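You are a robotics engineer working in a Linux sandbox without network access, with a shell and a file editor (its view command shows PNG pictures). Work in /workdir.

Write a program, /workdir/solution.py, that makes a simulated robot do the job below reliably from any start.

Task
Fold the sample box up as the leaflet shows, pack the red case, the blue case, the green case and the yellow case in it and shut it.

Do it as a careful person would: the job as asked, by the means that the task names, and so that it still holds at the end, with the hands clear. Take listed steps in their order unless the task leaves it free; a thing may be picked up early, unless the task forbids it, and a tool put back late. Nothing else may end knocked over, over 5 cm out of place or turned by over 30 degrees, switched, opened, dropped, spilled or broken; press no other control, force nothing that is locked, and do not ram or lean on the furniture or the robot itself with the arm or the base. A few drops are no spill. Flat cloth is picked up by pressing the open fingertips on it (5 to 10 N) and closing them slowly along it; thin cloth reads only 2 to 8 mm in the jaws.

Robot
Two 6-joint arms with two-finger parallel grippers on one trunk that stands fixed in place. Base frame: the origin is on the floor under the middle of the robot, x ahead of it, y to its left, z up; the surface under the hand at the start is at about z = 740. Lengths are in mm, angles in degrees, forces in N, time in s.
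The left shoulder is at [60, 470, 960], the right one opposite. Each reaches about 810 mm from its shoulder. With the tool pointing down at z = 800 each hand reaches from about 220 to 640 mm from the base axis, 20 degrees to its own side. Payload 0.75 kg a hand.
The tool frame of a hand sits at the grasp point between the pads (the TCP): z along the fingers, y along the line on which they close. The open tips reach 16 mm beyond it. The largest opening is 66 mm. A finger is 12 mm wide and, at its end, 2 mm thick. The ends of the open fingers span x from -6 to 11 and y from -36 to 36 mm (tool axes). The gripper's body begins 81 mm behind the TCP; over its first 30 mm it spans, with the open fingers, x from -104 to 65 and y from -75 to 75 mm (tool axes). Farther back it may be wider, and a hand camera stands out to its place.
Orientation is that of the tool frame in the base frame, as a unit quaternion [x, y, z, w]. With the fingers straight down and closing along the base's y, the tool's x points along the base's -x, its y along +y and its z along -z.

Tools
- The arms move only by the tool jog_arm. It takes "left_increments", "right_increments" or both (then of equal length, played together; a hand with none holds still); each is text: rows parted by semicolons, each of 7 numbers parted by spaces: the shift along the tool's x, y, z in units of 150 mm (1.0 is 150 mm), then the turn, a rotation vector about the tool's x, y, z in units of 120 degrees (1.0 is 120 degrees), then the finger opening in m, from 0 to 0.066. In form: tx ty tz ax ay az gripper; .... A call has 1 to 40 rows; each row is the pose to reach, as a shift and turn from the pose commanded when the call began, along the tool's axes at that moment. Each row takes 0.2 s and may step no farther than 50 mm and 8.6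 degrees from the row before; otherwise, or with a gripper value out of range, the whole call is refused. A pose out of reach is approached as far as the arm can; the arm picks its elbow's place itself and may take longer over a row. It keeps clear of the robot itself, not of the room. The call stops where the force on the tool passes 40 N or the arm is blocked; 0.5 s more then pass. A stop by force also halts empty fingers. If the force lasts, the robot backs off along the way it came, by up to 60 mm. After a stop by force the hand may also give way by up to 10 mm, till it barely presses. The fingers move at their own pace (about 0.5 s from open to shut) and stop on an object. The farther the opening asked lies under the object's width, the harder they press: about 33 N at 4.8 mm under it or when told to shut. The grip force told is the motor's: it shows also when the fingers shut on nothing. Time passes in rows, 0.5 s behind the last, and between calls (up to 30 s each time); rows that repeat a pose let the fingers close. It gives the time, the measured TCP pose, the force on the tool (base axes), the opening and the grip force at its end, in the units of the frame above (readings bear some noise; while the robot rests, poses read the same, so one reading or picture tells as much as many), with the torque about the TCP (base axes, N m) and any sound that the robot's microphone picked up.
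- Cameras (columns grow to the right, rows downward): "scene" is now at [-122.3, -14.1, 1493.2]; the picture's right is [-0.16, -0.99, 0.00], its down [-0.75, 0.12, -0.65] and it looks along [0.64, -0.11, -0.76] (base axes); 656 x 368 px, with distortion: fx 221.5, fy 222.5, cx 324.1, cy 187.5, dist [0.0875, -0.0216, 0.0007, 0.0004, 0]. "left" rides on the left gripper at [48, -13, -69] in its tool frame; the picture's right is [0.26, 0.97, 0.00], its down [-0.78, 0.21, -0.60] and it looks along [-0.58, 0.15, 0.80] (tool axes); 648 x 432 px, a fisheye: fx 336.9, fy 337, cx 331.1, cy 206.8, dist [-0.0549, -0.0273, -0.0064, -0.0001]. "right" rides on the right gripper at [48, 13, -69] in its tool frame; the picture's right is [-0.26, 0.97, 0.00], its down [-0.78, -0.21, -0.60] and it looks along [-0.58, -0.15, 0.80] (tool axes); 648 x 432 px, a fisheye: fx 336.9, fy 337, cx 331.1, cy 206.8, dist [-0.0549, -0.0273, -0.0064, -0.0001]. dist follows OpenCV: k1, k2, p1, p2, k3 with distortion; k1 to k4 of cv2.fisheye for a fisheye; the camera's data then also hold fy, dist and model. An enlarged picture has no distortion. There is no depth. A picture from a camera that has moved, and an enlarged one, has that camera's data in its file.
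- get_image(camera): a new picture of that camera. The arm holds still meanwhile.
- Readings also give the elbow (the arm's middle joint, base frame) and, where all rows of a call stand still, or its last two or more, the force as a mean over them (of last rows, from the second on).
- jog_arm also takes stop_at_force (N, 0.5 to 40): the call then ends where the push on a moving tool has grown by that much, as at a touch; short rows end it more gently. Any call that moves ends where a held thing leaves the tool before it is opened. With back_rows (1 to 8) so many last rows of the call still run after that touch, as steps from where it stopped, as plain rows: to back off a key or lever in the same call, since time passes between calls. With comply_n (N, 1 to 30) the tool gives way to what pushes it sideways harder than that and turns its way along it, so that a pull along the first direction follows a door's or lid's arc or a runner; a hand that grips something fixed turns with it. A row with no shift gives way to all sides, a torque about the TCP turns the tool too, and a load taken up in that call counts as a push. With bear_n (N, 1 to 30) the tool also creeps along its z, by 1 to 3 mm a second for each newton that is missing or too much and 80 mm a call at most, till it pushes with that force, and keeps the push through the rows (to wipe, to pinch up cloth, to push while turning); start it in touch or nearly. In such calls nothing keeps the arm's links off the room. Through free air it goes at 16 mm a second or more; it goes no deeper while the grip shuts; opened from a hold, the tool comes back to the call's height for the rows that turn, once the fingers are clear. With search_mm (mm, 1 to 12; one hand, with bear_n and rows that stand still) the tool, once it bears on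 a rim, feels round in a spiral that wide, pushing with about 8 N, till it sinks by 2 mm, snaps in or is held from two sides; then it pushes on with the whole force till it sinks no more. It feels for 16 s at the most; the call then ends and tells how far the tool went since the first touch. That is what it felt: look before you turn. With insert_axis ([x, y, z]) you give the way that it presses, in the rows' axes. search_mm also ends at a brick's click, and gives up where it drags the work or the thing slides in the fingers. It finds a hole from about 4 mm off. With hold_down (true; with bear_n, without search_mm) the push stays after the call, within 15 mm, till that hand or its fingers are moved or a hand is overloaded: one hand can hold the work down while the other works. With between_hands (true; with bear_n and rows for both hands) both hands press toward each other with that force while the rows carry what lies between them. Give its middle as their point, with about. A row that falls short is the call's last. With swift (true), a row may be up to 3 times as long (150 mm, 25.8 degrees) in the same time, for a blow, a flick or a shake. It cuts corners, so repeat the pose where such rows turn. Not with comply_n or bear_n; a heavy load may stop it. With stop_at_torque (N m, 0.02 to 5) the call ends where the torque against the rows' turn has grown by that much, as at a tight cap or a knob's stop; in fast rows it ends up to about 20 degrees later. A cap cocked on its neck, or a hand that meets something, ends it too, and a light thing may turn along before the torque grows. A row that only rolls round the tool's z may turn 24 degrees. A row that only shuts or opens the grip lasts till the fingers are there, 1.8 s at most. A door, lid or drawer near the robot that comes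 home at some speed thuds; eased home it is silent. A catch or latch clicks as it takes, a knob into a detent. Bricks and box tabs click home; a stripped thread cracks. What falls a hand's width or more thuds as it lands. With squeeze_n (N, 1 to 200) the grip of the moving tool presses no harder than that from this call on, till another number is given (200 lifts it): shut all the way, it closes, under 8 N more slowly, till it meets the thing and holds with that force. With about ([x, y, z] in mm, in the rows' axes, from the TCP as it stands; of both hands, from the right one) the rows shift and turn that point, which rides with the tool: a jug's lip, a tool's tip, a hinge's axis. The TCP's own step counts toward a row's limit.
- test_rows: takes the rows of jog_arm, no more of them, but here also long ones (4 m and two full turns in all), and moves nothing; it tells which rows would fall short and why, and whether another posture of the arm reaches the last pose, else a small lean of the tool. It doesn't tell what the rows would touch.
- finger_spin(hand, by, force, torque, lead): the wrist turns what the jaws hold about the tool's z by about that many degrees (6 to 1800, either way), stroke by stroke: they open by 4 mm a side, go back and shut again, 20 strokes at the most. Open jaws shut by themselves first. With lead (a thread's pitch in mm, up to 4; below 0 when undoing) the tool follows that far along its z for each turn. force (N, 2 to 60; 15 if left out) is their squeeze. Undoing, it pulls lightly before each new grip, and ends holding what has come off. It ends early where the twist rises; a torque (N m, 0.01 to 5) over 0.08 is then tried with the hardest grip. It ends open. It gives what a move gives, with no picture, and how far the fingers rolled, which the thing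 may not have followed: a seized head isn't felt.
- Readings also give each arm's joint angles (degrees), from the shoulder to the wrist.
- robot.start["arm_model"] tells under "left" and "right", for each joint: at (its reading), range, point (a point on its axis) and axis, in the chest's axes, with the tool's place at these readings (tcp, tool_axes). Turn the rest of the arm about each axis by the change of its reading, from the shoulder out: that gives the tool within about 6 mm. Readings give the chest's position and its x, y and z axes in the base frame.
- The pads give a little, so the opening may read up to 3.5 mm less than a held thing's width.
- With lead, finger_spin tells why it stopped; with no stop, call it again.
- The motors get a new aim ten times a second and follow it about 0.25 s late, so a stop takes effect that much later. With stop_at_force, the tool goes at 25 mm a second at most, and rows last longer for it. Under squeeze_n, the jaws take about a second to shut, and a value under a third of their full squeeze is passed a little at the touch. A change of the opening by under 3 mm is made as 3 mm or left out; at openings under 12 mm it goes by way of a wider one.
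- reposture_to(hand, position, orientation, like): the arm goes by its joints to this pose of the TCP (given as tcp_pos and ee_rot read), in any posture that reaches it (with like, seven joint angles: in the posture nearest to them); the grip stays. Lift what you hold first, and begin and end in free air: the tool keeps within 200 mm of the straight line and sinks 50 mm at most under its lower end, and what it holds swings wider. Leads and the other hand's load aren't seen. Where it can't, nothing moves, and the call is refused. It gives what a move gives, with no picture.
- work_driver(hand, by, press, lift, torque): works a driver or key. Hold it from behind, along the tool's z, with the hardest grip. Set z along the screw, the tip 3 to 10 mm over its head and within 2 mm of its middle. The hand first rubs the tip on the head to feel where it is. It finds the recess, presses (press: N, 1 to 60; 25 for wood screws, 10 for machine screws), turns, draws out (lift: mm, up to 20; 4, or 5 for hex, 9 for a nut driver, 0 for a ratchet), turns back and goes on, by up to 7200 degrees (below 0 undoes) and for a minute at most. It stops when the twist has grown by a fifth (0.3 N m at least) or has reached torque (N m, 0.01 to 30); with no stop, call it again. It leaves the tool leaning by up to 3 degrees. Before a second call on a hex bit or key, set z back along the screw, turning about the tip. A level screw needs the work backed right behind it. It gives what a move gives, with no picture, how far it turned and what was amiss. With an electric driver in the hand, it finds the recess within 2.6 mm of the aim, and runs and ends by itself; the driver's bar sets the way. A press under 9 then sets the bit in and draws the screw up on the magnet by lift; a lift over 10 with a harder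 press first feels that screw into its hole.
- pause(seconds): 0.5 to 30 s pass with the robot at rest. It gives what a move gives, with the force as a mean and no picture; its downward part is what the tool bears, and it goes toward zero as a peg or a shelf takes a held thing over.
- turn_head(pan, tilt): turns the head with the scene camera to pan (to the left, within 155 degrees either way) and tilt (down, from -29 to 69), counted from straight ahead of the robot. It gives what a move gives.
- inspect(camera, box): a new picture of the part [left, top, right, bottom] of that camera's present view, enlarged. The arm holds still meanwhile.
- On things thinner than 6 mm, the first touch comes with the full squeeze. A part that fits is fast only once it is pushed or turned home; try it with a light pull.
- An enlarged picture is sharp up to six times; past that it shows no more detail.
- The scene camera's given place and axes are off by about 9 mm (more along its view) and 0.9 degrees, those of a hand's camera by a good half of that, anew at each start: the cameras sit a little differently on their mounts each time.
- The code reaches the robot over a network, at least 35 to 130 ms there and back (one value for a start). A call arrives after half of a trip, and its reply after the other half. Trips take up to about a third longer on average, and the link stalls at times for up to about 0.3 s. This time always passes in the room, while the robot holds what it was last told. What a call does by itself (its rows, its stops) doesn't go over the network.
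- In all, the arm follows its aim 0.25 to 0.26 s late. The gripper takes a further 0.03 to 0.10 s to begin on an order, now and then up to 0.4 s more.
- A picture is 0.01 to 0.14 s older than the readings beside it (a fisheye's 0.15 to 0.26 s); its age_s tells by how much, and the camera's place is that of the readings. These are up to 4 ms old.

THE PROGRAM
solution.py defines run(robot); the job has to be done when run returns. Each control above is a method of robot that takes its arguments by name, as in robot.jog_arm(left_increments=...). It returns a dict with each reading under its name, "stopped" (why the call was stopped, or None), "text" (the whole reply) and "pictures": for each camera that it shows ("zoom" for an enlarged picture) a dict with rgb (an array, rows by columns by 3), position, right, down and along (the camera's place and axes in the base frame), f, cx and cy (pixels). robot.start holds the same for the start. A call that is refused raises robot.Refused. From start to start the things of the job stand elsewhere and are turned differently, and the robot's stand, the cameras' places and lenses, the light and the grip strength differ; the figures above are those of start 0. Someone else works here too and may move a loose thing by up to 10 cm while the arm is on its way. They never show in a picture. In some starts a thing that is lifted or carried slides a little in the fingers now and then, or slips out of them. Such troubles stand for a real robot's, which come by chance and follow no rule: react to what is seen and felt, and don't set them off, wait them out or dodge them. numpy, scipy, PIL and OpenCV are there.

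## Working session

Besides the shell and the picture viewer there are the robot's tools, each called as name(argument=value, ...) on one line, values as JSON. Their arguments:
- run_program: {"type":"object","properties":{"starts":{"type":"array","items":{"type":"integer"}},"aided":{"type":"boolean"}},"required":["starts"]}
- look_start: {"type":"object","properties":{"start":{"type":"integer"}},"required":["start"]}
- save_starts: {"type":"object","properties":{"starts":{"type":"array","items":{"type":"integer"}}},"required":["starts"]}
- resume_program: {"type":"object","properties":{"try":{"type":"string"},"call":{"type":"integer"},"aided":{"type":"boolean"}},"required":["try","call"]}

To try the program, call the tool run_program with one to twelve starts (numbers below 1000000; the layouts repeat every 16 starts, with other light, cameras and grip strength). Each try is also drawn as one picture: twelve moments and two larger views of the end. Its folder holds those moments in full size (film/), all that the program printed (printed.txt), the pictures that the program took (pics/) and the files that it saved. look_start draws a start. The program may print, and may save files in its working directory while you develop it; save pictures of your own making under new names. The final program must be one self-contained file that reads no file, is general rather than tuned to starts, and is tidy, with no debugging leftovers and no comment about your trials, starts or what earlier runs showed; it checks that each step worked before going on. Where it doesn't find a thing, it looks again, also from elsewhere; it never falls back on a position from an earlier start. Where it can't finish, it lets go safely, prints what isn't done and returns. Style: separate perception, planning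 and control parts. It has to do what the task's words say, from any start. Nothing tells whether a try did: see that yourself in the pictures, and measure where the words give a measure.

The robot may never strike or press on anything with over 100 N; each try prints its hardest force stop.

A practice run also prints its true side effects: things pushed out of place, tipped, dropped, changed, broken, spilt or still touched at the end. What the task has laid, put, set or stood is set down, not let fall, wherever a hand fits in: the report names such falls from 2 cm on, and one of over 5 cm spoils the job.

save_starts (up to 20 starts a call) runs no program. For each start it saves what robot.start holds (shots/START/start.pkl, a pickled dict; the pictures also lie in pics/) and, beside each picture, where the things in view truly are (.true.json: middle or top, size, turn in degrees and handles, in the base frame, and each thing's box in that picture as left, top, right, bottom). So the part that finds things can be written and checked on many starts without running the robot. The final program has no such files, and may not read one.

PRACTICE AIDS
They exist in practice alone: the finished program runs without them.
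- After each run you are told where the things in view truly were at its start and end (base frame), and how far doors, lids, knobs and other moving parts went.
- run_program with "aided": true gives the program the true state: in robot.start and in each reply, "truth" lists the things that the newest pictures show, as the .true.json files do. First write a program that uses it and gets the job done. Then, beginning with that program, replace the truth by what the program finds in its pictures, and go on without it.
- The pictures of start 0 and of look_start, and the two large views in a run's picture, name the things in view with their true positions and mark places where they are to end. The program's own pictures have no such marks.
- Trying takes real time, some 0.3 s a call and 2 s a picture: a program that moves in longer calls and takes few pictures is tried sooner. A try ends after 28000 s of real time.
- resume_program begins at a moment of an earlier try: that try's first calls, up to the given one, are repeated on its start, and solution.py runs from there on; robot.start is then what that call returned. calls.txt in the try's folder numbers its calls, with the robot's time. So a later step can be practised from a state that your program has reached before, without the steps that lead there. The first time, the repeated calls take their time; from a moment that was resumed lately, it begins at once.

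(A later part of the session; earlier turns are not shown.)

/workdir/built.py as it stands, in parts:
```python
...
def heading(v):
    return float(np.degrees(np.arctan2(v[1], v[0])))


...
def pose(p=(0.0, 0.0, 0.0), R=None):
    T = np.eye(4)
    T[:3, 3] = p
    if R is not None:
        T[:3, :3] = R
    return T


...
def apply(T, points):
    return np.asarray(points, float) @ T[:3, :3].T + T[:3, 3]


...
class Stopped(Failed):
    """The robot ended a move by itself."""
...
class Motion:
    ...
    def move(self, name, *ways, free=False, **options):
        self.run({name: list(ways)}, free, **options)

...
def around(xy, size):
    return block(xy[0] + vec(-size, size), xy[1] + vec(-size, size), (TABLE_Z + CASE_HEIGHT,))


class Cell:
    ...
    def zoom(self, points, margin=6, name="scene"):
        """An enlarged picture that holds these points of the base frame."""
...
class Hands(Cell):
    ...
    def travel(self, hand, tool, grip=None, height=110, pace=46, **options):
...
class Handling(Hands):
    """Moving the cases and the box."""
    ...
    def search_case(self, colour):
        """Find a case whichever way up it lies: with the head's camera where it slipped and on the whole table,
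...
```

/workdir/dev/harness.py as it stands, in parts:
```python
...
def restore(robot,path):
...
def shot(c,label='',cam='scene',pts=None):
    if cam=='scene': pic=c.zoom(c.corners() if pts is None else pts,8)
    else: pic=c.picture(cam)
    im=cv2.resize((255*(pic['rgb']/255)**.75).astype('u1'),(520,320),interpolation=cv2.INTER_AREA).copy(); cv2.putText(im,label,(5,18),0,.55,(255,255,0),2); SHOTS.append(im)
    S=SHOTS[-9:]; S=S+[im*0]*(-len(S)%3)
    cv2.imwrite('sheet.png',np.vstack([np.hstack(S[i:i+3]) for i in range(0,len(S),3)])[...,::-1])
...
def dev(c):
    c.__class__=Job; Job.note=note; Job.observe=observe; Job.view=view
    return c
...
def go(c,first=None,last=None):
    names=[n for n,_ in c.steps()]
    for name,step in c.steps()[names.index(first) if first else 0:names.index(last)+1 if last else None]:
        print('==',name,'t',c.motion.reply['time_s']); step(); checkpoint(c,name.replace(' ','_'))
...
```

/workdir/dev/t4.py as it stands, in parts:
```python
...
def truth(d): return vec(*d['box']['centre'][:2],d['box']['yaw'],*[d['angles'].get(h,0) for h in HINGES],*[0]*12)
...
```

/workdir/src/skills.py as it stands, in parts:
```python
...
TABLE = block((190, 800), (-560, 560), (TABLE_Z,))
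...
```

```bash
cd /workdir; sed -n 270,481p src/vision.py; sed -n 95,129p src/boxmodel.py
```

```text
        self.reset(self.PLAY, 0, (0.7, 0.7, 0.5, 0.15, 0.15, 0.15))
        image = brownness(picture["rgb"])
        clear = clear_view(picture, self.camera(name, picture), solids, 4 + reaches[0] // 4)
        level = max(np.percentile(image[clear > 0], 95) / 2.5, 10) if clear.any() else 10
        folded = {}

        def view(x):
            key = x[self.ANGLES].tobytes()
            if key not in folded:
                folded[key] = panel_poses(dict(zip(HINGES, x[self.ANGLES])))
            return inverse(self.camera(name, picture, x)) @ on_table(*x[self.BOX]), folded[key]

        def measure(x, reach):
            to_camera, poses = view(x)
            eye = inverse(to_camera)[:3, 3]
            faces = np.array([CARD * (apply(inverse(poses[p]), eye)[2] > CARD / 2) for p in PANELS])
            keep = ~RIM_IS_CREASE
            panel = RIM_PANEL[keep]
            flat = np.c_[RIM_AT[keep], faces[panel]]
            out = np.c_[RIM_NORMAL[keep], np.zeros(len(flat))]
            at, beside, ahead = (fold_points(poses, panel, flat + d) for d in (0, out, np.cross(UP, out)))
            inner = fold_points(poses, panel, flat - 0.3 * out)
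            outer = fold_points(poses, panel, flat + 1.5 * out)
            behind, what = first_hits(poses, eye, outer - eye)
            shown = (first_hits(poses, eye, inner - eye)[0] > 0.999) & ((what < 0) | (what == panel))
            p, p_out, p_ahead = (project(picture, apply(to_camera, a)) for a in (at, beside, ahead))
            n = unit(p_ahead - p)[:, ::-1] * (1, -1)
            across = ((p_out - p) * n).sum(1)
            n *= np.sign(across)[:, None]
            shown &= (apply(to_camera, at)[:, 2] > 20) & (np.abs(across) > 0.2) & (sample(clear, p, 0) > 0)
            panel, flat, p, n, edge = panel[shown], flat[shown], p[shown], n[shown], RIM_EDGE[keep][shown]
            self.expected = len(p)
            if not len(p):
                return None, ()
            offset, found = falling_edges(image, clear, p, n, reach, level)
            panel, flat, target, n, edge = (a[found] for a in (panel, flat, p + n * offset[:, None], n, edge))

            def miss(y):
                T, P = view(y)
                return ((project(picture, apply(T, fold_points(P, panel, flat))) - target) * n).sum(1)
            return miss, 1 / np.maximum(np.bincount(edge)[edge] / 1.5, 3) if len(edge) else ()

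        parts = [self.MOUNT[name], self.BOX] + ([self.ARM[name], self.PLAY] if name in SIDE else [])
        free = [i for part in parts for i in range(part.start, part.stop)]
        free += [i for i in range(self.ANGLES.start, self.ANGLES.stop) if self.cov[i, i] > 0.01]
        misses = self.refine(measure, free, reaches, offset)
        self.x[self.PLAY] = 0
        return np.sum(np.abs(misses) < 1.2), self.expected


def table_view(picture, camera, xs, ys, z):
    """The pixels at which the picture shows a grid of points at one height."""
    X, Y = np.meshgrid(xs, ys, indexing="ij")
    return project(picture, apply(inverse(camera), np.stack([X, Y, np.full_like(X, z)], -1))).astype("f4")


def find_blank(picture, camera, solids):
    """The place and turn of the flat blank in a picture of the table."""
    cell, half = 4.0, 85
    xs, ys = np.arange(-240, 1100, cell), np.arange(-760, 760, cell)
    pixels = table_view(picture, camera, xs, ys, TABLE_Z + CARD)
    rgb = cv2.remap(picture["rgb"], pixels, None, cv2.INTER_LINEAR).astype("f4")
    seen = cv2.remap(clear_view(picture, camera, solids, 2), pixels, None, cv2.INTER_NEAREST) > 0
    r, g, b = rgb[..., 0], rgb[..., 1], rgb[..., 2]
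    card = (r > 55) & (r - b > 0.24 * r) & (g > 0.62 * r) & (g < 0.92 * r) & (b > 0.3 * r)
    evidence = (np.where(card, 1, -1) * seen).astype("f4")
    best = (-np.inf,)
    for yaw in np.arange(-180, 180, 3.0):
        shape = np.zeros((2 * half + 1,) * 2, np.uint8)
        for _, _, _, outline in PANELS.values():
            corners = outline @ rz(yaw)[:2, :2].T / cell + half
            cv2.fillPoly(shape, [np.round(corners[:, ::-1] * 16).astype(np.int32)], 1, shift=4)
        template = 2 * shape.astype("f4") - cv2.dilate(shape, np.ones((9, 9), np.uint8))
        scores = cv2.matchTemplate(evidence, template, cv2.TM_CCORR)
        i, j = np.unravel_index(scores.argmax(), scores.shape)
        if scores[i, j] > best[0]:
            best = (scores[i, j], xs[i + half], ys[j + half], yaw)
    return vec(*best[1:])


CARD_COLOUR = vec(200, 166, 120)
COLOURED_DEPTH = 7.0        # a case's coloured lid reaches this far down
CASE_HUES = {                # hues, and the least saturation at each
    "red": ((-16, 14), (0.36, 0.42)), "blue": ((195, 240), (0.3, 0.3)), "green": ((105, 165), (0.26, 0.26)),
    "yellow": ((37, 52, 68), (0.65, 0.26, 0.26))}
MAP_CELL = 4.0
MAP_X, MAP_Y = np.arange(160, 900, MAP_CELL), np.arange(-660, 660, MAP_CELL)


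def colour_gains(picture, camera, box):
    """The factors for a camera's channels that give the flat blank its standard hue."""
    points = [(u, v, CARD) for u in range(-80, 81, 8) for v in range(-60, 250, 8)]
    pixels = project(picture, apply(inverse(camera) @ box, points))
    rgb = np.stack([sample(picture["rgb"][..., k], pixels, 0) for k in range(3)], 1).astype(float)
    rgb = rgb[(rgb[:, 0] - rgb[:, 2] > 0.2 * rgb[:, 0]) & (rgb[:, 0] > 0.7 * np.percentile(rgb[:, 0], 90))]
    gains = CARD_COLOUR / np.median(rgb, 0)
    return gains / gains.mean()


def colour_mask(rgb, colour):
    hue, saturation, value = cv2.split(cv2.cvtColor(cv2.GaussianBlur(rgb.astype("f4"), (0, 0), 0.8), cv2.COLOR_RGB2HSV))
    return (saturation > np.interp(wrap(hue - 120) + 120, *CASE_HUES[colour], left=1, right=1)) & (value > 55)


def find_case(picture, camera, gains, colour, clear, near=None):
    """The pose of a case (its origin under its middle) that best explains a patch of its colour, or None."""
    mask = (colour_mask(picture["rgb"] * gains, colour) & (clear > 0)).astype("f4")
    xs, ys = (MAP_X, MAP_Y) if near is None else (np.arange(-140, 140, 2.0) + at for at in near[:2])
    cell = xs[1] - xs[0]
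    pixels = table_view(picture, camera, xs, ys, TABLE_Z + CASE_HEIGHT - 2)
    top = cv2.remap(mask, pixels, None, cv2.INTER_LINEAR)
    inner, outer = (cv2.boxFilter(top, -1, (int(mm / cell) | 1,) * 2) * mm ** 2 for mm in (50, 100))
    scores = (inner - 2 * (outer - inner)) / CASE_WIDTH ** 2
    i, j = np.unravel_index(scores.argmax(), scores.shape)
    if scores[i, j] < 0.2:
        return None
    xs, ys = (np.arange(-44, 44, 0.5) + at for at in (xs[i], ys[j]))
    top = cv2.remap(mask, table_view(picture, camera, xs, ys, TABLE_Z + CASE_HEIGHT), None, cv2.INTER_LINEAR)
    count, labels, stats, _ = cv2.connectedComponentsWithStats((top > 0.5).astype(np.uint8))
    patches = [k for k in range(1, count) if stats[k, 4] > 0.15 * stats[1:, 4].max()]
    rows, columns = np.nonzero(np.isin(labels, patches))
    hull = cv2.convexHull(np.c_[xs[rows], ys[columns]].astype("f4"))[:, 0]
    skirt = COLOURED_DEPTH * (camera[:2, 3] - hull.mean(0)) / (camera[2, 3] - TABLE_Z - CASE_HEIGHT)
    best = None
    for yaw in np.arange(0, 90, 1.0):
        axes = rz(yaw)[:2, :2]
        low, high = (hull @ axes).min(0) - np.minimum(skirt @ axes, 0), (hull @ axes).max(0) - np.maximum(skirt @ axes, 0)
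        if best is None or np.sum(high - low) < best[0].sum():
            best = (high - low, axes @ (low + high) / 2, yaw)
    size, middle, yaw = best
    return on_table(*middle, yaw) if np.abs(size - CASE_WIDTH).max() < 11 else None


class CaseView:
    """What an enlarged picture shows of a case that may lie any way up: its coloured lid and its white base."""

    def __init__(self, picture, camera, gains, colour, clear):
        self.picture, self.camera = picture, camera
        rgb = cv2.GaussianBlur((picture["rgb"] * gains).astype("f4"), (0, 0), 0.8)
        low, high = rgb.min(2), rgb.max(2)
        self.coloured = colour_mask(rgb, colour) & (clear > 0)
        self.white = (low > 0.78 * high) & (low > 0.42 * np.percentile(high, 99.8)) & (clear > 0)
        either = self.white | self.coloured
        self.worth = (clear > 0) * np.stack([0 * low, 1.0 * either + self.white - 1, 3.0 * self.coloured + either - 2, 2.0 * either - 1])

    def locate(self, free):
        """Where on the free part of the map most of the case's colours are, and how many mm2 they cover."""
        pixels = table_view(self.picture, self.camera, MAP_X, MAP_Y, TABLE_Z + CASE_HEIGHT)
        top = cv2.remap((self.white + 3.0 * self.coloured).astype("f4"), pixels, None, cv2.INTER_LINEAR) * free
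        inner, outer = (cv2.boxFilter(top, -1, (cells, cells), normalize=False) for cells in (15, 25))
        scores = cv2.GaussianBlur(2 * inner - outer, (0, 0), 2)
        i, j = np.unravel_index(scores.argmax(), scores.shape)
        return vec(MAP_X[i], MAP_Y[j]), scores[i, j] * MAP_CELL ** 2

    def match(self, case):
        """How many mm2 of the picture a case at this pose explains."""
        T = inverse(self.camera) @ case
        eye, split = inverse(T)[:3, 3], CASE_HEIGHT - COLOURED_DEPTH
        parts = [(1, case_block(0, split, CASE_WIDTH - 1.5)), (2, case_block(split))][::1 if eye[2] > split else -1]
        parts += [(3, case_block(CASE_HEIGHT, CASE_HEIGHT, 30))] * int(eye[2] > CASE_HEIGHT)
        drawn = np.zeros(self.worth.shape[1:], np.uint8)
        for kind, solid in parts:
            corners = np.clip(project(self.picture, apply(T, solid)), -2000, 2000)
            cv2.fillConvexPoly(drawn, cv2.convexHull(np.rint(16 * corners).astype(np.int32)), kind, shift=4)
        x, y, w, h = cv2.boundingRect(drawn)
        worth = np.take_along_axis(self.worth[:, y:y + h, x:x + w], drawn[None, y:y + h, x:x + w], 0)
        return worth.sum() * (T[2, 3] / self.picture["f"]) ** 2


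def fit_case(views, near):
    """The pose of a case, any way up, that best explains these views of it; and the mm2 that it explains."""
    def case(x):
        return pose(abs(x[2]) * UP) @ on_table(*x[[0, 1, 3]]) @ resting_case(x[4])

    def score(x):
        return np.mean([view.match(case(x)) for view in views]) - 3 * abs(x[2]) - 80 * abs(sin(2 * x[4])) ** 0.5

    def climb(x, sizes, steps):
        best = score(x)
        for size in sizes:
            moved = True
            while moved:
                moved = False
                for step in (*steps, *-steps):
                    if (value := score(x + size * step)) > best:
                        best, x, moved = value, x + size * step, True
        return best, x

    steps = np.diag([1.0, 1, 1, 2.5, 3.75])
    tilts = [(tilt, yaw) for tilt in (0, 30, 60, 90, 120, 150, 180) for yaw in range(0, 360 if tilt % 180 else 90, 22)]
    fits = [climb(vec(*near, 0, yaw, tilt), (6,), steps[:2]) for tilt, yaw in tilts]
    fits = [climb(x, (8, 4, 2, 1), steps) for _, x in sorted(fits, key=lambda fit: -fit[0])[:8]]
    best, x = max(fits, key=lambda fit: fit[0])
    if abs(wrap(x[4], 90)) < 10:
        x[4] -= wrap(x[4], 90)
    print("   fit", x, best)  # dev
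    return case(x), best


def find_obstacles(picture, camera, clear, known):
    """For each cell of the map, the distance to the nearest thing that stands on the table, apart from
    the known ones, which are given as convex solids."""
    clear = clear.copy()
    for solid in known:
        blot_out(clear, picture, apply(inverse(camera), solid))
    clear = cv2.erode(clear, np.ones((7, 7), np.uint8))
    pixels = table_view(picture, camera, MAP_X, MAP_Y, TABLE_Z)
    light = cv2.remap(picture["rgb"].max(2) * clear, pixels, None, cv2.INTER_NEAREST)
    things = (light > 1.9 * np.percentile(light[light > 0], 35)).astype(np.uint8)
    things = cv2.morphologyEx(things, cv2.MORPH_OPEN, np.ones((3, 3), np.uint8))
    things = cv2.morphologyEx(things, cv2.MORPH_CLOSE, np.ones((9, 9), np.uint8))
    return MAP_CELL * (cv2.distanceTransform(1 - things, cv2.DIST_L2, 5) - cv2.distanceTransform(things, cv2.DIST_L2, 5))
RIM_PANEL, RIM_AT, RIM_NORMAL, RIM_EDGE, RIM_IS_CREASE = make_rim()


def fold_points(poses, panel, points):
    stack = np.array([poses[name] for name in PANELS])[panel]
    return np.einsum("nij,nj->ni", stack[:, :3, :3], points) + stack[:, :3, 3]


def rim_points(angles):
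    """Points on the edges of all panels, in the box frame."""
    return fold_points(panel_poses(angles), RIM_PANEL, np.c_[RIM_AT, np.full(len(RIM_AT), CARD / 2)])


def distance_to_block(points, low, high):
    return np.linalg.norm(np.maximum(np.maximum(low - points, points - high), 0), axis=-1)


# A case's frame has its origin under its middle when it is upright.
CASE_WIDTH, CASE_HEIGHT = 41.0, 18.0
CASE_MIDDLE = vec(0, 0, CASE_HEIGHT / 2)
CASE_SPOTS = {"red": (38, -25), "blue": (-38, -25), "green": (38, 28), "yellow": (-38, 28)}


def case_block(low=0.0, high=CASE_HEIGHT, width=CASE_WIDTH):
    return block((-width / 2, width / 2), (-width / 2, width / 2), (low, high))


def resting_case(tilt):
    """The pose of a case that is tilted about its x and rests on z = 0, its middle over the origin."""
    height = (CASE_WIDTH * abs(sin(tilt)) + CASE_HEIGHT * abs(cos(tilt))) / 2
    return pose(height * UP, rx(tilt)) @ pose(-CASE_MIDDLE)


def upright(case):
    return case[2, 2] > 0.99
```

```bash
cd /workdir; sed -n 560,691p src/plan.py; cat src/control.py
```

```text
def find_route(hand, start, goal, height, room_at):
    """Poses that lift a hand, carry it over and lower it. room_at(pose) is below 0 where it would be too near to something."""
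    best = (-np.inf,)
    for top in TABLE_Z + height + np.array([0, 60, 120]):
        a, b = raised_to(start, top), raised_to(goal, top)
        enough = min(0, room_at(a) - 3, room_at(b) - 3) if top == TABLE_Z + height else 0
        detours = [[pose(rz(azimuth) @ (130, 0, 0)) @ end] for azimuth in range(0, 360, 45) for end in (b, a)]
        for detour in [[]] + detours:
            corners = [a, *detour, b]
            poses = [a] + [T for pair in zip(corners, corners[1:]) for T in sweep_between(hand, *pair)]
            least = 0.0
            for T in poses:
                least = min(least, room_at(T), 20 * joint_margin(hand, T))
                if least < min(best[0], -8):
                    break
            if least >= max(enough, -8):
                return poses + [goal]
            if least > best[0]:
                best = (least, poses + [goal])
    return best[1]


def case_picks(case, opening, room_at):
    """The ways to take a case between two upright faces: the hand, the tool's pose, and that pose in a frame of the
    case that has its x on the line of closing. room_at(hand, pose, opening) is below 0 too near to something."""
    middle = apply(case, CASE_MIDDLE)
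    frames = [case @ pose(R=rz(quarter)) for quarter in (0, 90, 180, 270)]
    for lean, hand, frame in itertools.product(CASE_LEANS, SIDE, frames):
        pick = pose(middle - CASE_MIDDLE, rz(heading(frame[:, 0]))) @ case_grip(lean)
        if abs(frame[2, 0]) < 0.1 and all(joint_margin(hand, T) > 3 and room_at(hand, T, opening + 4) > 0
                                          for T in (pick, raised(pick, 65), pick @ pose((0, 0, -60)))):
            yield hand, pick, inverse(frame) @ pick


def lean_of(tool):
    return np.degrees(np.arccos(min(-tool[2, 2], 1)))


def find_case_move(picks, targets, room_at):
    """The hand and the poses of its tool that take a case to the first of the targets that any pick serves."""
    for target in targets if picks else ():
        middle, moves = apply(target, CASE_MIDDLE), []
        for (hand, pick, grip), half in itertools.product(picks, (0, 180)):
            put = pose(middle, rz(half)) @ pose(-middle) @ target @ grip
            if lean_of(put) < 56 and joint_margin(hand, put) > 4:
                swing = np.abs(joints_for(hand, put) - joints_for(hand, pick)).max()
                margin = min(joint_margin(hand, pick), joint_margin(hand, put), 12)
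                moves.append((max(lean_of(pick), lean_of(put)) + swing / 15 - margin, len(moves), hand, pick, put))
        for _, _, hand, pick, put in sorted(moves):
            if room_at(hand, put, 50) > 0 and joint_margin(hand, raised(put, 65)) > 4:
                return hand, pick, put
    return None


def free_spots(colour, box, room):
    """The places in the box that no other case takes up, this case's own first."""
    spots = [box @ packed_pose(name) for name in sorted(CASE_SPOTS, key=lambda name: name != colour)]
    return [spot for spot in spots if not room.without([colour]).near(outline_of(apply(spot, case_block()), 4), 2)]


def spare_places(colour, box, taken, room):
    """Poses at which a case lies handy, off the box and away from the taken points, the best first."""
    xy = np.array(list(itertools.product(np.arange(260, 560, 20.0), np.arange(-520, 521, 20.0))))
    away = np.minimum(cKDTree(taken).query(xy)[0],
                      distance_to_block((xy - box[:2, 3]) @ box[:2, :2], vec(-130, -150), vec(130, 280)))
    free = (away > 58) & (room.free(xy) > 70)
    for other, case in room.cases.items():
        free &= (np.linalg.norm(xy - case[:2, 3], axis=1) > 85) | (other == colour)
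    here = room.cases[colour][:2, 3]
    cost = 0.2 * np.linalg.norm(xy - here, axis=1) - np.minimum(away, 130) + 0.3 * np.abs(xy[:, 0] - 380)
    return [on_table(*xy[k], yaw) for k in np.argsort(cost) if free[k] for yaw in (0, 90)][:80]


class Flap:
    """A flap that is folded up from the table: its width, the places along it to work at, the angle to
    sweep it to and the force to press it with, the least angle to rest at, and where to hold the card."""

    def __init__(self, width, alongs, end, press, enough, spots):
        self.width, self.alongs, self.end, self.press, self.enough, self.spots = width, alongs, end, press, enough, spots


ON_FLOOR = [(0, 45), (0, -45), (0, 100), (0, -100)]
ON_LID = [(0, 190), (0, 150), (0, 230), (40, 150), (-40, 150), (0, 100)]
FLAPS = {**{"side" + tag: Flap(WALL_H, (-55, 0, 55), 151, 14, 80, ON_FLOOR) for tag in "+-"},
         **{"wing" + tag: Flap(37.5, (205, 185, 225), 153, 16, 90.5, ON_LID) for tag in "+-"},
         "flap": Flap(36, (0, -45, 45), 112, 7, 58, ON_LID)}


@functools.cache
def crack_task(hinge):
    if hinge == "top":
        return Task(crack_strokes(hinge, TOP_V - INNER_END_V, (0,)))
    return Task(crack_strokes(hinge, FLAPS[hinge].width, FLAPS[hinge].alongs))


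def keeps_off(states, cases=()):
    """A test whether a stroke keeps off the box in these states, and off these cases in it."""
    return lambda stroke: (all(box_clearance(stroke.points, angles) > 10 for angles in states)
                           and all(case_clearance(stroke.points, case) > 2.5 for case in cases))


def sweep_task(hinge, angles):
    flap = FLAPS[hinge]
    return Task(sweep_strokes(hinge, flap.width, flap.alongs, max(angles[hinge], 14), flap.end, flap.press),
                hold_strokes(flap.spots, 28), keeps_off([{**angles, hinge: flap.end - 5}]), lever_cost=0.25)


def ear_task(ear, angles):
    """The back ears are turned farther, so that they rest square and let the back wall up."""
    end, height = (139, 8) if "front" in ear else (158, 26)
    return Task(ear_strokes(ear, end, angles[ear], height), hold_strokes([(0, 30), (0, -30), (0, 100), (0, -100)]),
                keeps_off([angles, {**angles, ear: 90}, {**angles, ear: end}]))


def slide_tasks(angles, cases):
    """Ways to slide the box: with one hand on the floor and one on the lid, which also turns it, or with one."""
    clear = keeps_off([angles], cases)
    on_floor = [stroke for stroke in hold_strokes([(0, -30), (0, 30)], 12) if clear(stroke)]
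    if angles["back"] > 3:
        return [Task(on_floor)]
    return [Task(on_floor, hold_strokes([(0, 190), (0, 230), (0, 150)], 12), clear, gap=35), Task(on_floor)]


@functools.cache
def roll_task(front=0, top=0, inner=0):
    return Task(roll_strokes(front, top, inner), clamp_strokes(), gap=8)


@functools.cache
def lid_task():
    return Task(lid_strokes(), wall_strokes())
from track import *

# ======================================================================================
# Control
# ======================================================================================

HAND_DOWN = np.diag([-1.0, 1.0, -1.0])
PRESSED_IN = 0.6                # how much lower a fingertip reads when it presses hard


class Stopped(Failed):
    """The robot ended a move by itself."""


def tip_at(point, R, part=(0, 0, 0)):
    """The tool's pose with the middle of the tips (or a part beside it, in tool axes) at a point."""
    return pose(point, R) @ pose(-TIP - vec(*part))


def raised(T, mm):
    return pose((0, 0, mm)) @ T


def raised_to(T, height):
    return raised(T, max(0.0, height - apply(T, TIP)[2]))


class Hand:
    """One arm: what it was told, what it reads, and how its joints trail their command."""

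    def __init__(self, name, start, estimate):
        self.name, self.estimate = name, estimate
        self.command = self.goal = None
        self.grip = WIDE_OPEN
        self.trim = np.zeros((2, 6))        # learnt lag of each joint, turning down and up
        self.sense = np.zeros(6)            # which way each joint last turned
        self.force = np.zeros(3)
        self.touches = 0
        self.take(start)

    def take(self, reply):
        self.read = tool_reading(reply, self.name)
        self.width = reply[self.name + "_grip_width"]
        self.felt = vec(*reply[self.name + "_contact_force"])

    @property
    def tool(self):
        return self.estimate.tool(self.name, self.read)

    @property
    def tip(self):
        return apply(self.tool, TIP)

    def commands(self, steps):
        """The poses to command so that the tool goes through these (pose, force) steps, in spite of
        its sag and of the dead band of its joints."""
        q_now = joints_for(self.name, self.read if self.force @ self.force < 1 else self.read_goal)
        commands, self.turned = [], np.zeros(6, bool)
        for tool, force in steps:
            q = self.estimate.joints(self.name, tool)
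            frames = joint_frames(self.name, q)
            sag, band = sag_and_friction(frames)
            push = JOINT_GIVE * joint_torques(frames, apply(tool, TIP), force)
            bearing_down = (np.abs(push) > 0.3) & (force @ force > 50)
            moves = np.abs(q - q_now) > np.where(bearing_down, 0.6, 0.05)
            self.sense = np.where(moves, np.sign(q - q_now), np.where(bearing_down, np.sign(push), self.sense))
            self.turned |= moves
            q_now = np.where(moves, q, q_now)
            lag = self.sense * band * np.where(bearing_down, 0.5, 1) + np.where(self.sense > 0, self.trim[1], self.trim[0])
            commands.append(tool_at(self.name, q - sag + lag + push))
        self.read_goal = tool_at(self.name, q)
        return commands

    def slacken(self):
        """After a stop the arm is told to stay where it is."""
        q = joints_for(self.name, self.read)
        self.command = tool_at(self.name, q - sag_and_friction(joint_frames(self.name, q))[0])
        self.goal, self.force = self.tool, np.zeros(3)

    def feel_table(self):
        """While the tip presses on flat card: learn by how much its height is off."""
        miss = self.tip[2] - apply(self.goal, TIP)[2] + PRESSED_IN
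        if abs(miss) < (2.5 if self.touches else 7):
            self.touches += 1
            self.estimate.lift[self.name] -= miss * max(1 / self.touches, 0.4)

    def learn(self):
        """After a free move: take part of what each joint fell short into its lag."""
        short = self.estimate.joints(self.name, self.goal) - joints_for(self.name, self.read)
        for j in np.flatnonzero(self.turned & (np.abs(short) < 1.5)):
            row = int(self.sense[j] > 0)
            gain = 0.6 if short[j] * self.sense[j] > 0 else 0.3
            self.trim[row, j] = np.clip(self.trim[row, j] + gain * short[j], -0.6, 0.6)


class Way:
    """A waypoint: the tool's pose, the opening (None: as before), the force to push with at the tip, the pace
    in mm a row, the rows to rest there, and whether the opening is asked for at once instead of bit by bit."""

    def __init__(self, tool, grip=None, force=(0, 0, 0), pace=20.0, rest=0, snap=False):
        self.tool, self.grip, self.force, self.pace, self.rest, self.snap = tool, grip, vec(*force), pace, rest, snap

    def seen_from(self, T):
        return Way(T @ self.tool, self.grip, T[:3, :3] @ self.force, self.pace, self.rest, self.snap)


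class Motion:
    """Moves one or both hands through waypoints given as true poses."""

    def __init__(self, robot, estimate):
        self.robot = robot
        self.hands = {name: Hand(name, robot.start, estimate) for name in SIDE}
        self.clicks = 0

    def take(self, reply):
        for hand in self.hands.values():
            hand.take(reply)
        self.reply = reply
        self.clicks += (reply.get("heard") or "").count("click")
        return reply

    def pause(self, seconds):
        self.take(self.robot.pause(seconds=seconds))

    def command(self, name, tool):
        """Command a pose outright."""
        orientation = Rotation.from_matrix(tool[:3, :3]).as_quat().tolist()
        if self.take(self.robot.reposture_to(hand=name, position=tool[:3, 3].tolist(), orientation=orientation))["stopped"]:
            self.halt(self.reply["stopped"])
        self.hands[name].command = tool

    def halt(self, reason):
        for hand in self.hands.values():
            hand.slacken()
        raise Stopped(reason)

    def reposture(self, name, tool):
        self.command(name, tool)
        self.hands[name].goal, self.hands[name].force = self.hands[name].tool, np.zeros(3)

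    def steps(self, paths):
        """Cut waypoints, played together, into rows of (pose, force, opening) for each hand."""
        last = {n: Way(self.hands[n].goal, self.hands[n].grip, self.hands[n].force) for n in paths}
        rows = {n: [] for n in paths}
        for ways in zip(*paths.values()):
            count = 1
            for name, way in zip(paths, ways):
                mm, degrees = gap_between(last[name].tool, way.tool)
                count = max(count, int(np.ceil(max(mm / way.pace, degrees / min(6.0, way.pace * 0.6)))))
            rest = max(way.rest for way in ways)
            for name, way in zip(paths, ways):
                a = last[name]
                grip = a.grip if way.grip is None else way.grip
                for k in range(1, count + rest + 1):
                    f = min(k / count, 1.0)
                    tool = blend(a.tool @ pose(TIP), way.tool @ pose(TIP), f) @ pose(-TIP)
                    rows[name].append((tool, a.force + f * (way.force - a.force), a.grip + max(f, way.snap) * (grip - a.grip)))
                last[name] = Way(way.tool, grip, way.force)
        return rows

    def run(self, paths, free=False, carrying=False, **options):
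        """paths: for each hand that moves, its waypoints. free: nothing is touched at their end."""
        rows = self.steps(paths)
        poses, grips = {}, {}
        for name, steps in rows.items():
            hand = self.hands[name]
            poses[name] = hand.commands([step[:2] for step in steps])
            grips[name] = [step[2] for step in steps]
            hand.goal, hand.force = steps[-1][:2]
        self.play(poses, grips, options, carrying)
        for name in paths if free else ():
            hand = self.hands[name]
            if (vec(*gap_between(hand.goal, hand.tool)) > (16, 4)).any():
                print("   RESYNC", name, gap_between(hand.goal, hand.tool))  # dev
                self.command(name, hand.command)
            hand.learn()

    def play(self, poses, grips, options, carrying=False):
        """Send commanded poses, with rows put in where a step would be too long. Card that slips from
        between the fingers ends a call and slackens both arms; the rest is then sent again."""
        todo = [{name: (poses[name][k], grips[name][k]) for name in poses} for k in range(len(next(iter(poses.values()))))]
        while todo:
            rows, last = [], {name: self.hands[name].command for name in poses}
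            for step in todo:
                gaps = np.array([gap_between(last[name], step[name][0]) for name in poses])
                count = int(np.ceil(max((gaps / (45.0, 8.0)).max(), 1e-6)))
                rows += [{name: (blend(last[name], step[name][0], i / count), step[name][1]) for name in poses}
                         for i in range(1, count + 1)]
                last = {name: step[name][0] for name in poses}
            batch, texts = rows[:40], {}
            for name in poses:
                hand = self.hands[name]
                numbers = [np.r_[nudge_of(inverse(hand.command) @ row[name][0]) / ([150] * 3 + [120] * 3),
                                 np.clip(row[name][1], 0, WIDE_OPEN) / 1000] for row in batch]
                texts[name + "_increments"] = ";".join(" ".join("%.6f" % v for v in row) for row in numbers)
                hand.command, hand.grip = batch[-1][name]
            stopped = self.take(self.robot.jog_arm(**texts, **options))["stopped"]
            if "out of reach" in self.reply["text"]:
                stopped = "a pose was out of reach"
                print([l for l in self.reply["text"].split("\n") if "out of reach" in l])  # dev
            todo = rows[40:]
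            if stopped:
                if carrying or "left the tool" not in stopped:
                    self.halt(stopped)
                print("   (", stopped, ")")  # dev
                done = re.search(r"row (\d+)", stopped)
                done = int(done.group(1)) if done else len(batch)
                for name in sorted(SIDE, key=lambda n: n in poses):
                    self.command(name, rows[done - 1][name][0] if name in poses else self.hands[name].command)
                todo = rows[done:]

    def move(self, name, *ways, free=False, **options):
        self.run({name: list(ways)}, free, **options)

    def settle(self, name, tolerance=1.0, tries=4, **options):
        """Close in on the goal in free air."""
        hand = self.hands[name]
        for _ in range(tries):
            if np.linalg.norm(hand.tip - apply(hand.goal, TIP)) < tolerance:
                break
            self.move(name, Way(hand.goal), free=True, **options)
```

```bash
cd /workdir; cat > solution.py <<'EOF'
import sys; sys.path.insert(0,'/workdir/dev')
from harness import *
def tr(c,col):
    c.zoom(TABLE); t=c.robot.truth[col+' case']; return t['centre'],t.get('yaw'),t.get('tilt')
@guarded
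def run(robot):
    c=dev(restore(robot,'117_start61/cp_front.pkl'))
    go(c,'red','checking the cases')
    for col in CASE_SPOTS: print(col,tr(c,col),c.room.cases[col][:3,3])
    shot(c,'packed')
    for col in CASE_SPOTS:
        t0=time.process_time()
        c.search_case(col); T=c.room.cases[col]
        print(col,apply(T,CASE_MIDDLE),T[:3,2],heading(T[:,0]),tr(c,col),time.process_time()-t0, list(c.tumbled))
EOF
```

```text
(no output)
```

resume_program(try="117_start61", call=460, aided=true)

```text
start 61: the program ran to its end; ended at 952 s after 130 calls; force stops 1, the hardest at 40 N; side effects: none; picture: runs/118_start61/film.png
truly, at the start (base frame, mm): sample box middle [346.0, -18.0, 741.0], turned 5.0 degrees; red case middle [544.0, -477.0, 749.0], turned 180.0 degrees; sample box inside top [346.0, -16.0, 743.0], turned 5.0 degrees; blue case middle [479.0, -336.0, 749.0], turned -168.0 degrees; green case middle [419.0, 388.0, 749.0], turned -29.0 degrees; yellow case middle [660.0, 243.0, 749.0], turned 155.0 degrees; sample box back wall middle [338.0, 81.0, 741.0], turned to -0.0 degrees (shut 90.0, open 0.0); sample box inner wall middle [358.0, -168.0, 741.0], turned to 0.0 degrees (shut 90.0, open 0.0); sample box lid middle [331.0, 175.0, 741.0], turned to 0.0 degrees (shut 90.0, open 0.0); sample box right back ear middle [452.0, 90.0, 741.0], turned to 0.0 degrees (shut 90.0, open 0.0); sample box wall top middle [356.0, -142.0, 741.0], turned to -0.0 degrees (shut 90.0, open 0.0); sample box left back ear middle [225.0, 71.0, 741.0], turned to 0.0 degrees (shut 90.0, open 0.0); sample box front wall middle [354.0, -117.0, 741.0], turned to -0.0 degrees (shut 90.0, open 0.0); sample box right lid wing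 middle [434.0, 186.0, 741.0], turned to 0.0 degrees (shut 90.0, open 0.0); sample box left lid wing middle [227.0, 169.0, 741.0], turned to 0.0 degrees (shut 90.0, open 0.0); sample box right side middle [460.0, -9.0, 741.0], turned to 0.0 degrees (shut 90.0, open 0.0)
truly, at the end (base frame, mm): sample box middle [358.0, -6.0, 741.0], turned -1.0 degrees; red case middle [396.0, -35.0, 752.0], turned 179.0 degrees; sample box inside top [358.0, -4.0, 743.0], turned -1.0 degrees; blue case middle [320.0, -33.0, 752.0], turned -91.0 degrees; green case middle [395.0, 26.0, 752.0], turned 0.0 degrees; yellow case middle [322.0, 18.0, 752.0], turned 89.0 degrees; sample box lid flap middle [361.0, 277.0, 742.0], turned to 0.4 degrees (shut 90.0, open 0.0); sample box left lid wing middle [256.0, 191.0, 742.0], turned to 0.5 degrees (shut 90.0, open 0.0); sample box lid middle [360.0, 187.0, 742.0], turned to -0.0 degrees (shut 90.0, open 0.0); sample box right lid wing middle [464.0, 189.0, 742.0], turned to 0.3 degrees (shut 90.0, open 0.0); sample box wall top middle [357.0, -79.0, 787.0], turned to 88.8 degrees (shut 90.0, open 0.0); sample box front wall middle [357.0, -83.0, 764.0], turned to 89.3 degrees (shut 90.0, open 0.0); sample box back wall middle [359.0, 93.0, 742.0], turned to 0.0 degrees (shut 90.0, open 0.0); sample box inner wall middle [357.0, -76.0, 765.0], turned to 90.3 degrees (shut 90.0, open 0.0); sample box left back ear middle [292.0, 67.0, 764.0], turned to 92.7 degrees (shut 90.0, open 0.0); sample box right back ear middle [424.0, 69.0, 763.0], turned to 85.3 degrees (shut 90.0, open 0.0)
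truly, parts that move: sample box back wall turns from 90 (shut) to 0 (open) degrees: -0 at the start, -0.2 to 0.2 on the way, 0 at the end; sample box inner wall turns from 90 (shut) to 0 (open) degrees: 0 at the start, -0.1 to 107.1 on the way, 90.3 at the end; sample box lid turns from 90 (shut) to 0 (open) degrees: 0 at the start, -0.1 to 0.1 on the way, -0 at the end; sample box right back ear turns from 90 (shut) to 0 (open) degrees: 0 at the start, -31.5 to 154.3 on the way, 85.3 at the end; sample box wall top turns from 90 (shut) to 0 (open) degrees: -0 at the start, -0 to 90.5 on the way, 88.8 at the end; sample box left back ear turns from 90 (shut) to 0 (open) degrees: 0 at the start, -17.8 to 158 on the way, 92.7 at the end; sample box front wall turns from 90 (shut) to 0 (open) degrees: -0 at the start, -0.2 to 90.6 on the way, 89.3 at the end; sample box right lid wing turns from 90 (shut) to 0 (open) degrees: 0 at the start, 0 to 0.4 on the way, 0.3 at the end
```

```bash
cd /workdir; cat runs/118_start61/out.txt; ls runs/118_start61/pics | tail -8
```

```text
== red t 781.4
   grip red right 40.0 [-0.1 -1.4  0.9] 0.0 0.0
   put 40.0 [-0.2 -1.5 -0.2] [-1.7 -1.8  7.1]
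sync 479 [360.  -3.  -1.] err [ 0.9 -0.3  0.7]  
sync 483 [360.  -3.  -1.] err [ 0.9 -0.3  0.7]  
CHECKPOINT red call 483
== blue t 819.7
   grip blue right 40.0 [-0.6  1.  -1. ] 0.0 0.0
   put 40.0 [-0.2 -5.1 -0.3] [-2.8 -3.6  8.3]
sync 505 [360.  -3.  -1.] err [ 0.9 -0.3  0.7]  
sync 509 [360.  -3.  -1.] err [ 0.5 -0.3  0.7]  fe-:84/90
CHECKPOINT blue call 509
== green t 851.5
   grip green left 40.0 [ 0.4  0.6 -0.7] 0.0 0.0
   put 40.0 [-1.2  3.4 -4.2] [1.1 0.8 5.5]
sync 527 [360.  -3.  -1.] err [ 0.5 -0.3  0.7]  top:98/89 inner:80/90
sync 531 [360.  -3.  -1.] err [ 0.5 -0.3  0.7]  
CHECKPOINT green call 531
== yellow t 887.3
   grip yellow left 40.0 [ 3.  -1.8  4.1] 20.0 20.0
   put 40.0 [ 1.4 -2.5 -0.5] [0.7 1.8 2.2]
sync 553 [360.  -3.  -1.] err [ 0.5 -0.3  0.7]  
sync 557 [360.  -3.  -1.] err [ 0.5 -0.3  0.7]  
CHECKPOINT yellow call 557
== checking the cases t 920.2
CHECKPOINT checking_the_cases call 557
red ([396.0, -35.0, 752.0], 179.0, 0) [398.5 -31.6 740. ]
blue ([320.0, -33.0, 752.0], -91.0, 0) [321.9 -30.1 740. ]
green ([395.0, 26.0, 752.0], 0.0, 0) [399.1  29.4 740. ]
yellow ([322.0, 18.0, 752.0], 89.0, 0) [324.4  22.1 740. ]
   sightings [(array([392., -32.]), np.float32(3869.2832)), (array([396., -32.]), np.float32(3624.2046))]
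   fit [397.  -32.    0.   -0.5   0. ] 2089.63
red [397. -32. 749.] [0. 0. 1.] -0.5 ([396.0, -35.0, 752.0], 179.0, 0) 0.88 []
   sightings [(array([320., -32.]), np.float32(3453.1768)), (array([320., -32.]), np.float32(3465.658))]
   fit [322.  -29.    0.   -2.5   0. ] 1787.41
blue [322. -29. 749.] [0. 0. 1.] -2.5 ([320.0, -33.0, 752.0], -91.0, 0) 0.83 []
   sightings [(array([392.,  28.]), np.float32(3510.109)), (array([392.,  28.]), np.float32(3227.1072))]
   fit [398.  28.   0.   0.   0.] 1978.14
green [398.  28. 749.] [0. 0. 1.] 0.0 ([395.0, 26.0, 752.0], 0.0, 0) 0.69 []
   sightings [(array([320.,  20.]), np.float32(4016.9712)), (array([324.,  20.]), np.float32(3969.2148))]
   fit [325.  20.   0. 269.   0.] 2229.51
yellow [325.  20. 749.] [0. 0. 1.] -91.0 ([322.0, 18.0, 752.0], 89.0, 0) 0.81 []
CHECKPOINT end call 590
637_zoom.json
637_zoom.png
638_zoom.json
638_zoom.png
640_zoom.json
640_zoom.png
642_zoom.json
642_zoom.png
```

```bash
cd /workdir; cat > dev/tumble.py <<'EOF'
from harness import *
def tr(c,col):
    c.zoom(TABLE); t=c.robot.truth[col+' case']; return t['centre'],t.get('yaw'),t.get('tilt')
DROPS={}
_set=Handling.set_down
def set_down(c,colour,hand,put):
    if DROPS.get(colour):
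        at,R=DROPS[colour].pop(0)
        T=pose(apply(c.estimate.box,at),R)@pose(-apply(put,TIP))@put
        c.travel(hand.name,T,height=75,pace=30)
        c.motion.move(hand.name,Way(T,62,rest=5,snap=True))
        c.slipped[colour]=hand.tip[:2]
        print('DROPPED',colour,tr(c,colour))
        raise Stopped('dropped')
    _set(c,colour,hand,put)
Handling.set_down=set_down
_search=Handling.search_case
def search(c,col):
    t0=time.process_time(); _search(c,col); T=c.room.cases[col]
    print('found',col,apply(T,CASE_MIDDLE),'tilt',np.degrees(np.arccos(np.clip(T[2,2],-1,1))),heading(T[:,0]),tr(c,col),time.process_time()-t0, list(c.tumbled))
    shot(c,col,pts=around(T[:2,3],120))
Handling.search_case=search
EOF
cat > solution.py <<'EOF'
import sys; sys.path.insert(0,'/workdir/dev')
from tumble import *
@guarded
def run(robot):
    c=dev(restore(robot,'117_start61/cp_front.pkl'))
    DROPS['red']=[((92,-10,62),np.eye(3))]
    DROPS['blue']=[((-78,-10,62),np.eye(3))]
    DROPS['green']=[((20,5,62),np.eye(3))]
    DROPS['yellow']=[((-30,170,62),np.eye(3))]
    go(c,'red','checking the cases')
    for col in CASE_SPOTS: print(col,tr(c,col),c.room.cases[col][:3,3])
    shot(c,'packed')
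EOF
```

```text
(no output)
```

resume_program(try="117_start61", call=460, aided=true)

```text
start 61: the program ran to its end; ended at 842 s after 65 calls; force stops 0; side effects: red case was let fall 4 cm into its place; picture: runs/119_start61/film.png
truly, at the start (base frame, mm): sample box middle [346.0, -18.0, 741.0], turned 5.0 degrees; red case middle [544.0, -477.0, 749.0], turned 180.0 degrees; sample box inside top [346.0, -16.0, 743.0], turned 5.0 degrees; blue case middle [479.0, -336.0, 749.0], turned -168.0 degrees; green case middle [419.0, 388.0, 749.0], turned -29.0 degrees; yellow case middle [660.0, 243.0, 749.0], turned 155.0 degrees; sample box back wall middle [338.0, 81.0, 741.0], turned to -0.0 degrees (shut 90.0, open 0.0); sample box inner wall middle [358.0, -168.0, 741.0], turned to 0.0 degrees (shut 90.0, open 0.0); sample box lid middle [331.0, 175.0, 741.0], turned to 0.0 degrees (shut 90.0, open 0.0); sample box right back ear middle [452.0, 90.0, 741.0], turned to 0.0 degrees (shut 90.0, open 0.0); sample box wall top middle [356.0, -142.0, 741.0], turned to -0.0 degrees (shut 90.0, open 0.0); sample box left back ear middle [225.0, 71.0, 741.0], turned to 0.0 degrees (shut 90.0, open 0.0); sample box front wall middle [354.0, -117.0, 741.0], turned to -0.0 degrees (shut 90.0, open 0.0); sample box right lid wing middle [434.0, 186.0, 741.0], turned to 0.0 degrees (shut 90.0, open 0.0); sample box left lid wing middle [227.0, 169.0, 741.0], turned to 0.0 degrees (shut 90.0, open 0.0); sample box right side middle [460.0, -9.0, 741.0], turned to 0.0 degrees (shut 90.0, open 0.0)
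truly, at the end (base frame, mm): sample box middle [358.0, -6.0, 741.0], turned -1.0 degrees; red case middle [435.0, -15.0, 763.0], turned 180.0 degrees; sample box inside top [358.0, -4.0, 743.0], turned -1.0 degrees; blue case middle [479.0, -336.0, 749.0], turned -168.0 degrees; green case middle [419.0, 388.0, 749.0], turned -29.0 degrees; yellow case middle [660.0, 243.0, 749.0], turned 155.0 degrees; sample box lid flap middle [361.0, 277.0, 742.0], turned to 0.4 degrees (shut 90.0, open 0.0); sample box left lid wing middle [256.0, 191.0, 742.0], turned to 0.5 degrees (shut 90.0, open 0.0); sample box lid middle [360.0, 187.0, 741.0], turned to -0.0 degrees (shut 90.0, open 0.0); sample box right lid wing middle [464.0, 189.0, 742.0], turned to 0.3 degrees (shut 90.0, open 0.0); sample box wall top middle [357.0, -79.0, 787.0], turned to 88.8 degrees (shut 90.0, open 0.0); sample box front wall middle [357.0, -83.0, 764.0], turned to 89.3 degrees (shut 90.0, open 0.0); sample box back wall middle [359.0, 93.0, 741.0], turned to 0.0 degrees (shut 90.0, open 0.0); sample box inner wall middle [357.0, -76.0, 765.0], turned to 90.3 degrees (shut 90.0, open 0.0); sample box left back ear middle [292.0, 67.0, 764.0], turned to 92.7 degrees (shut 90.0, open 0.0); sample box right back ear middle [424.0, 69.0, 763.0], turned to 85.3 degrees (shut 90.0, open 0.0)
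truly, parts that move: sample box back wall turns from 90 (shut) to 0 (open) degrees: -0 at the start, -0 to -0 on the way, 0 at the end; sample box inner wall turns from 90 (shut) to 0 (open) degrees: 0 at the start, 0 to 90.3 on the way, 90.3 at the end; sample box lid turns from 90 (shut) to 0 (open) degrees: 0 at the start, 0 to 0 on the way, -0 at the end; sample box right back ear turns from 90 (shut) to 0 (open) degrees: 0 at the start, 0 to 85.3 on the way, 85.3 at the end; sample box wall top turns from 90 (shut) to 0 (open) degrees: -0 at the start, -0 to 88.8 on the way, 88.8 at the end; sample box left back ear turns from 90 (shut) to 0 (open) degrees: 0 at the start, 0 to 92.7 on the way, 92.7 at the end; sample box front wall turns from 90 (shut) to 0 (open) degrees: -0 at the start, -0 to 89.3 on the way, 89.3 at the end; sample box right lid wing turns from 90 (shut) to 0 (open) degrees: 0 at the start, 0 to 0.3 on the way, 0.3 at the end
```

```bash
cd /workdir; cat runs/119_start61/out.txt
```

```text
== red t 781.4
   grip red right 40.0 [1.3 1.8 0.8] 0.0 0.0
DROPPED red ([435.0, -15.0, 763.0], 180.0, 90)
   STOP dropped
sync 480 [360.  -4.  -1.] err [ 0.9 -0.7  0.7]  
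   sightings [(array([440., -12.]), np.float32(3471.2766)), (array([440., -12.]), np.float32(3527.2112)), (array([440., -12.]), np.float32(3302.406))]
   fit [634.  398.    0.  350.5  90. ] 882.0
found red [634.  398.  760.5] tilt 90.0 -9.5 ([435.0, -15.0, 763.0], 180.0, 90) 1.18 ['red']
sync 493 [360.  -4.  -1.] err [ 0.9 -0.7  0.7]  
sync 497 [360.  -4.  -1.] err [ 0.9 -0.7  0.7]  fe-:85/90
sync 501 [360.  -4.  -1.] err [ 0.9 -0.7  0.7]  
sync 505 [360.  -4.  -1.] err [ 0.9 -0.7  0.7]  top:98/89 inner:79/90
sync 509 [360.  -4.  -1.] err [ 0.9 -0.7  0.7]  
sync 513 [360.  -4.  -1.] err [ 0.9 -0.7  0.7]  
sync 517 [360.  -4.  -1.] err [ 0.9 -0.7  0.7]  
sync 521 [360.  -4.  -1.] err [ 0.9 -0.7  0.7]  
sync 525 [360.  -4.  -1.] err [ 0.5 -0.7  0.7]  
Traceback (most recent call last):
  File "/workdir/dev/harness.py", line 56, in run
    try: f(robot)
         ~^^^^^^^
  File "solution.py", line 10, in run
    go(c,'red','checking the cases')
    ~~^^^^^^^^^^^^^^^^^^^^^^^^^^^^^^
  File "/workdir/dev/harness.py", line 127, in go
    print('==',name,'t',c.motion.reply['time_s']); step(); checkpoint(c,name.replace(' ','_'))
                                                   ~~~~^^
  File "/workdir/src/skills.py", line 634, in <lambda>
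    + [(colour, lambda colour=colour: self.pack(colour, *lid)) for colour in CASE_SPOTS]
                                      ~~~~~~~~~^^^^^^^^^^^^^^
  File "/workdir/src/skills.py", line 560, in pack
    self.until(f"the {colour} case is not packed", in_place, step, 10)
    ~~~~~~~~~~^^^^^^^^^^^^^^^^^^^^^^^^^^^^^^^^^^^^^^^^^^^^^^^^^^^^^^^^
  File "/workdir/src/skills.py", line 389, in until
    raise Failed(what)
geom.Failed: the red case is not packed

CHECKPOINT end call 525
```

View /workdir/runs/119_start61/sheet.png

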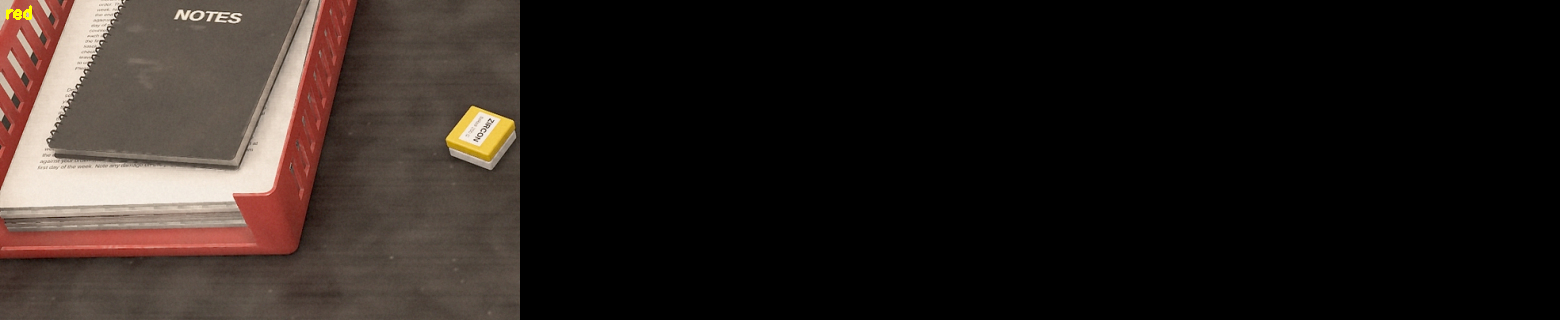

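```bash
cd /workdir; sed -n 476,492p runs/119_start61/calls.txt | cut -c1-200; ls runs/119_start61/pics | grep png | head -30 | tr '\n' ' '
```

```text
476 820.7 s jog_arm
477 820.8 s inspect
478 820.9 s inspect
479 821.0 s inspect
480 822.0 s inspect
481 822.1 s inspect
482 822.3 s inspect
483 822.4 s inspect
484 822.6 s inspect
485 825.8 s jog_arm
486 825.9 s inspect
487 829.2 s jog_arm
488 830.1 s inspect
489 830.1 s inspect
490 830.4 s inspect
491 830.5 s inspect
492 830.6 s inspect
509_zoom.png 511_right.png 520_zoom.png 526_zoom.png 527_zoom.png 528_zoom.png 529_zoom.png 530_zoom.png 531_zoom.png 532_zoom.png 533_zoom.png 536_zoom.png 538_zoom.png 539_zoom.png 540_zoom.png 541_zoom.png 542_zoom.png 543_zoom.png 544_zoom.png 545_zoom.png 546_zoom.png 547_zoom.png 548_zoom.png 549_zoom.png 550_zoom.png 551_zoom.png 552_zoom.png 553_zoom.png 554_zoom.png 555_zoom.png 
```

```bash
cd /workdir; python3 - <<'EOF'
import cv2,numpy as np
P='runs/119_start61/pics/'
ims=[cv2.resize(cv2.imread(P+f'{n}_zoom.png'),(520,340)) for n in (530,531,532,533,536,538)]
cv2.imwrite('m1.png',np.vstack([np.hstack(ims[:3]),np.hstack(ims[3:])]))
EOF
cat runs/119_start61/pics/536_zoom.json
```

```text
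{"position": [382.0, -54.5, 903.2], "right": [-0.6439, 0.7651, -0.0125], "down": [0.4665, 0.4056, 0.786], "along": [0.6065, 0.5002, -0.6181], "f": 368.3, "cx": 355.1, "cy": 497.8, "age_s": 0.24}
```

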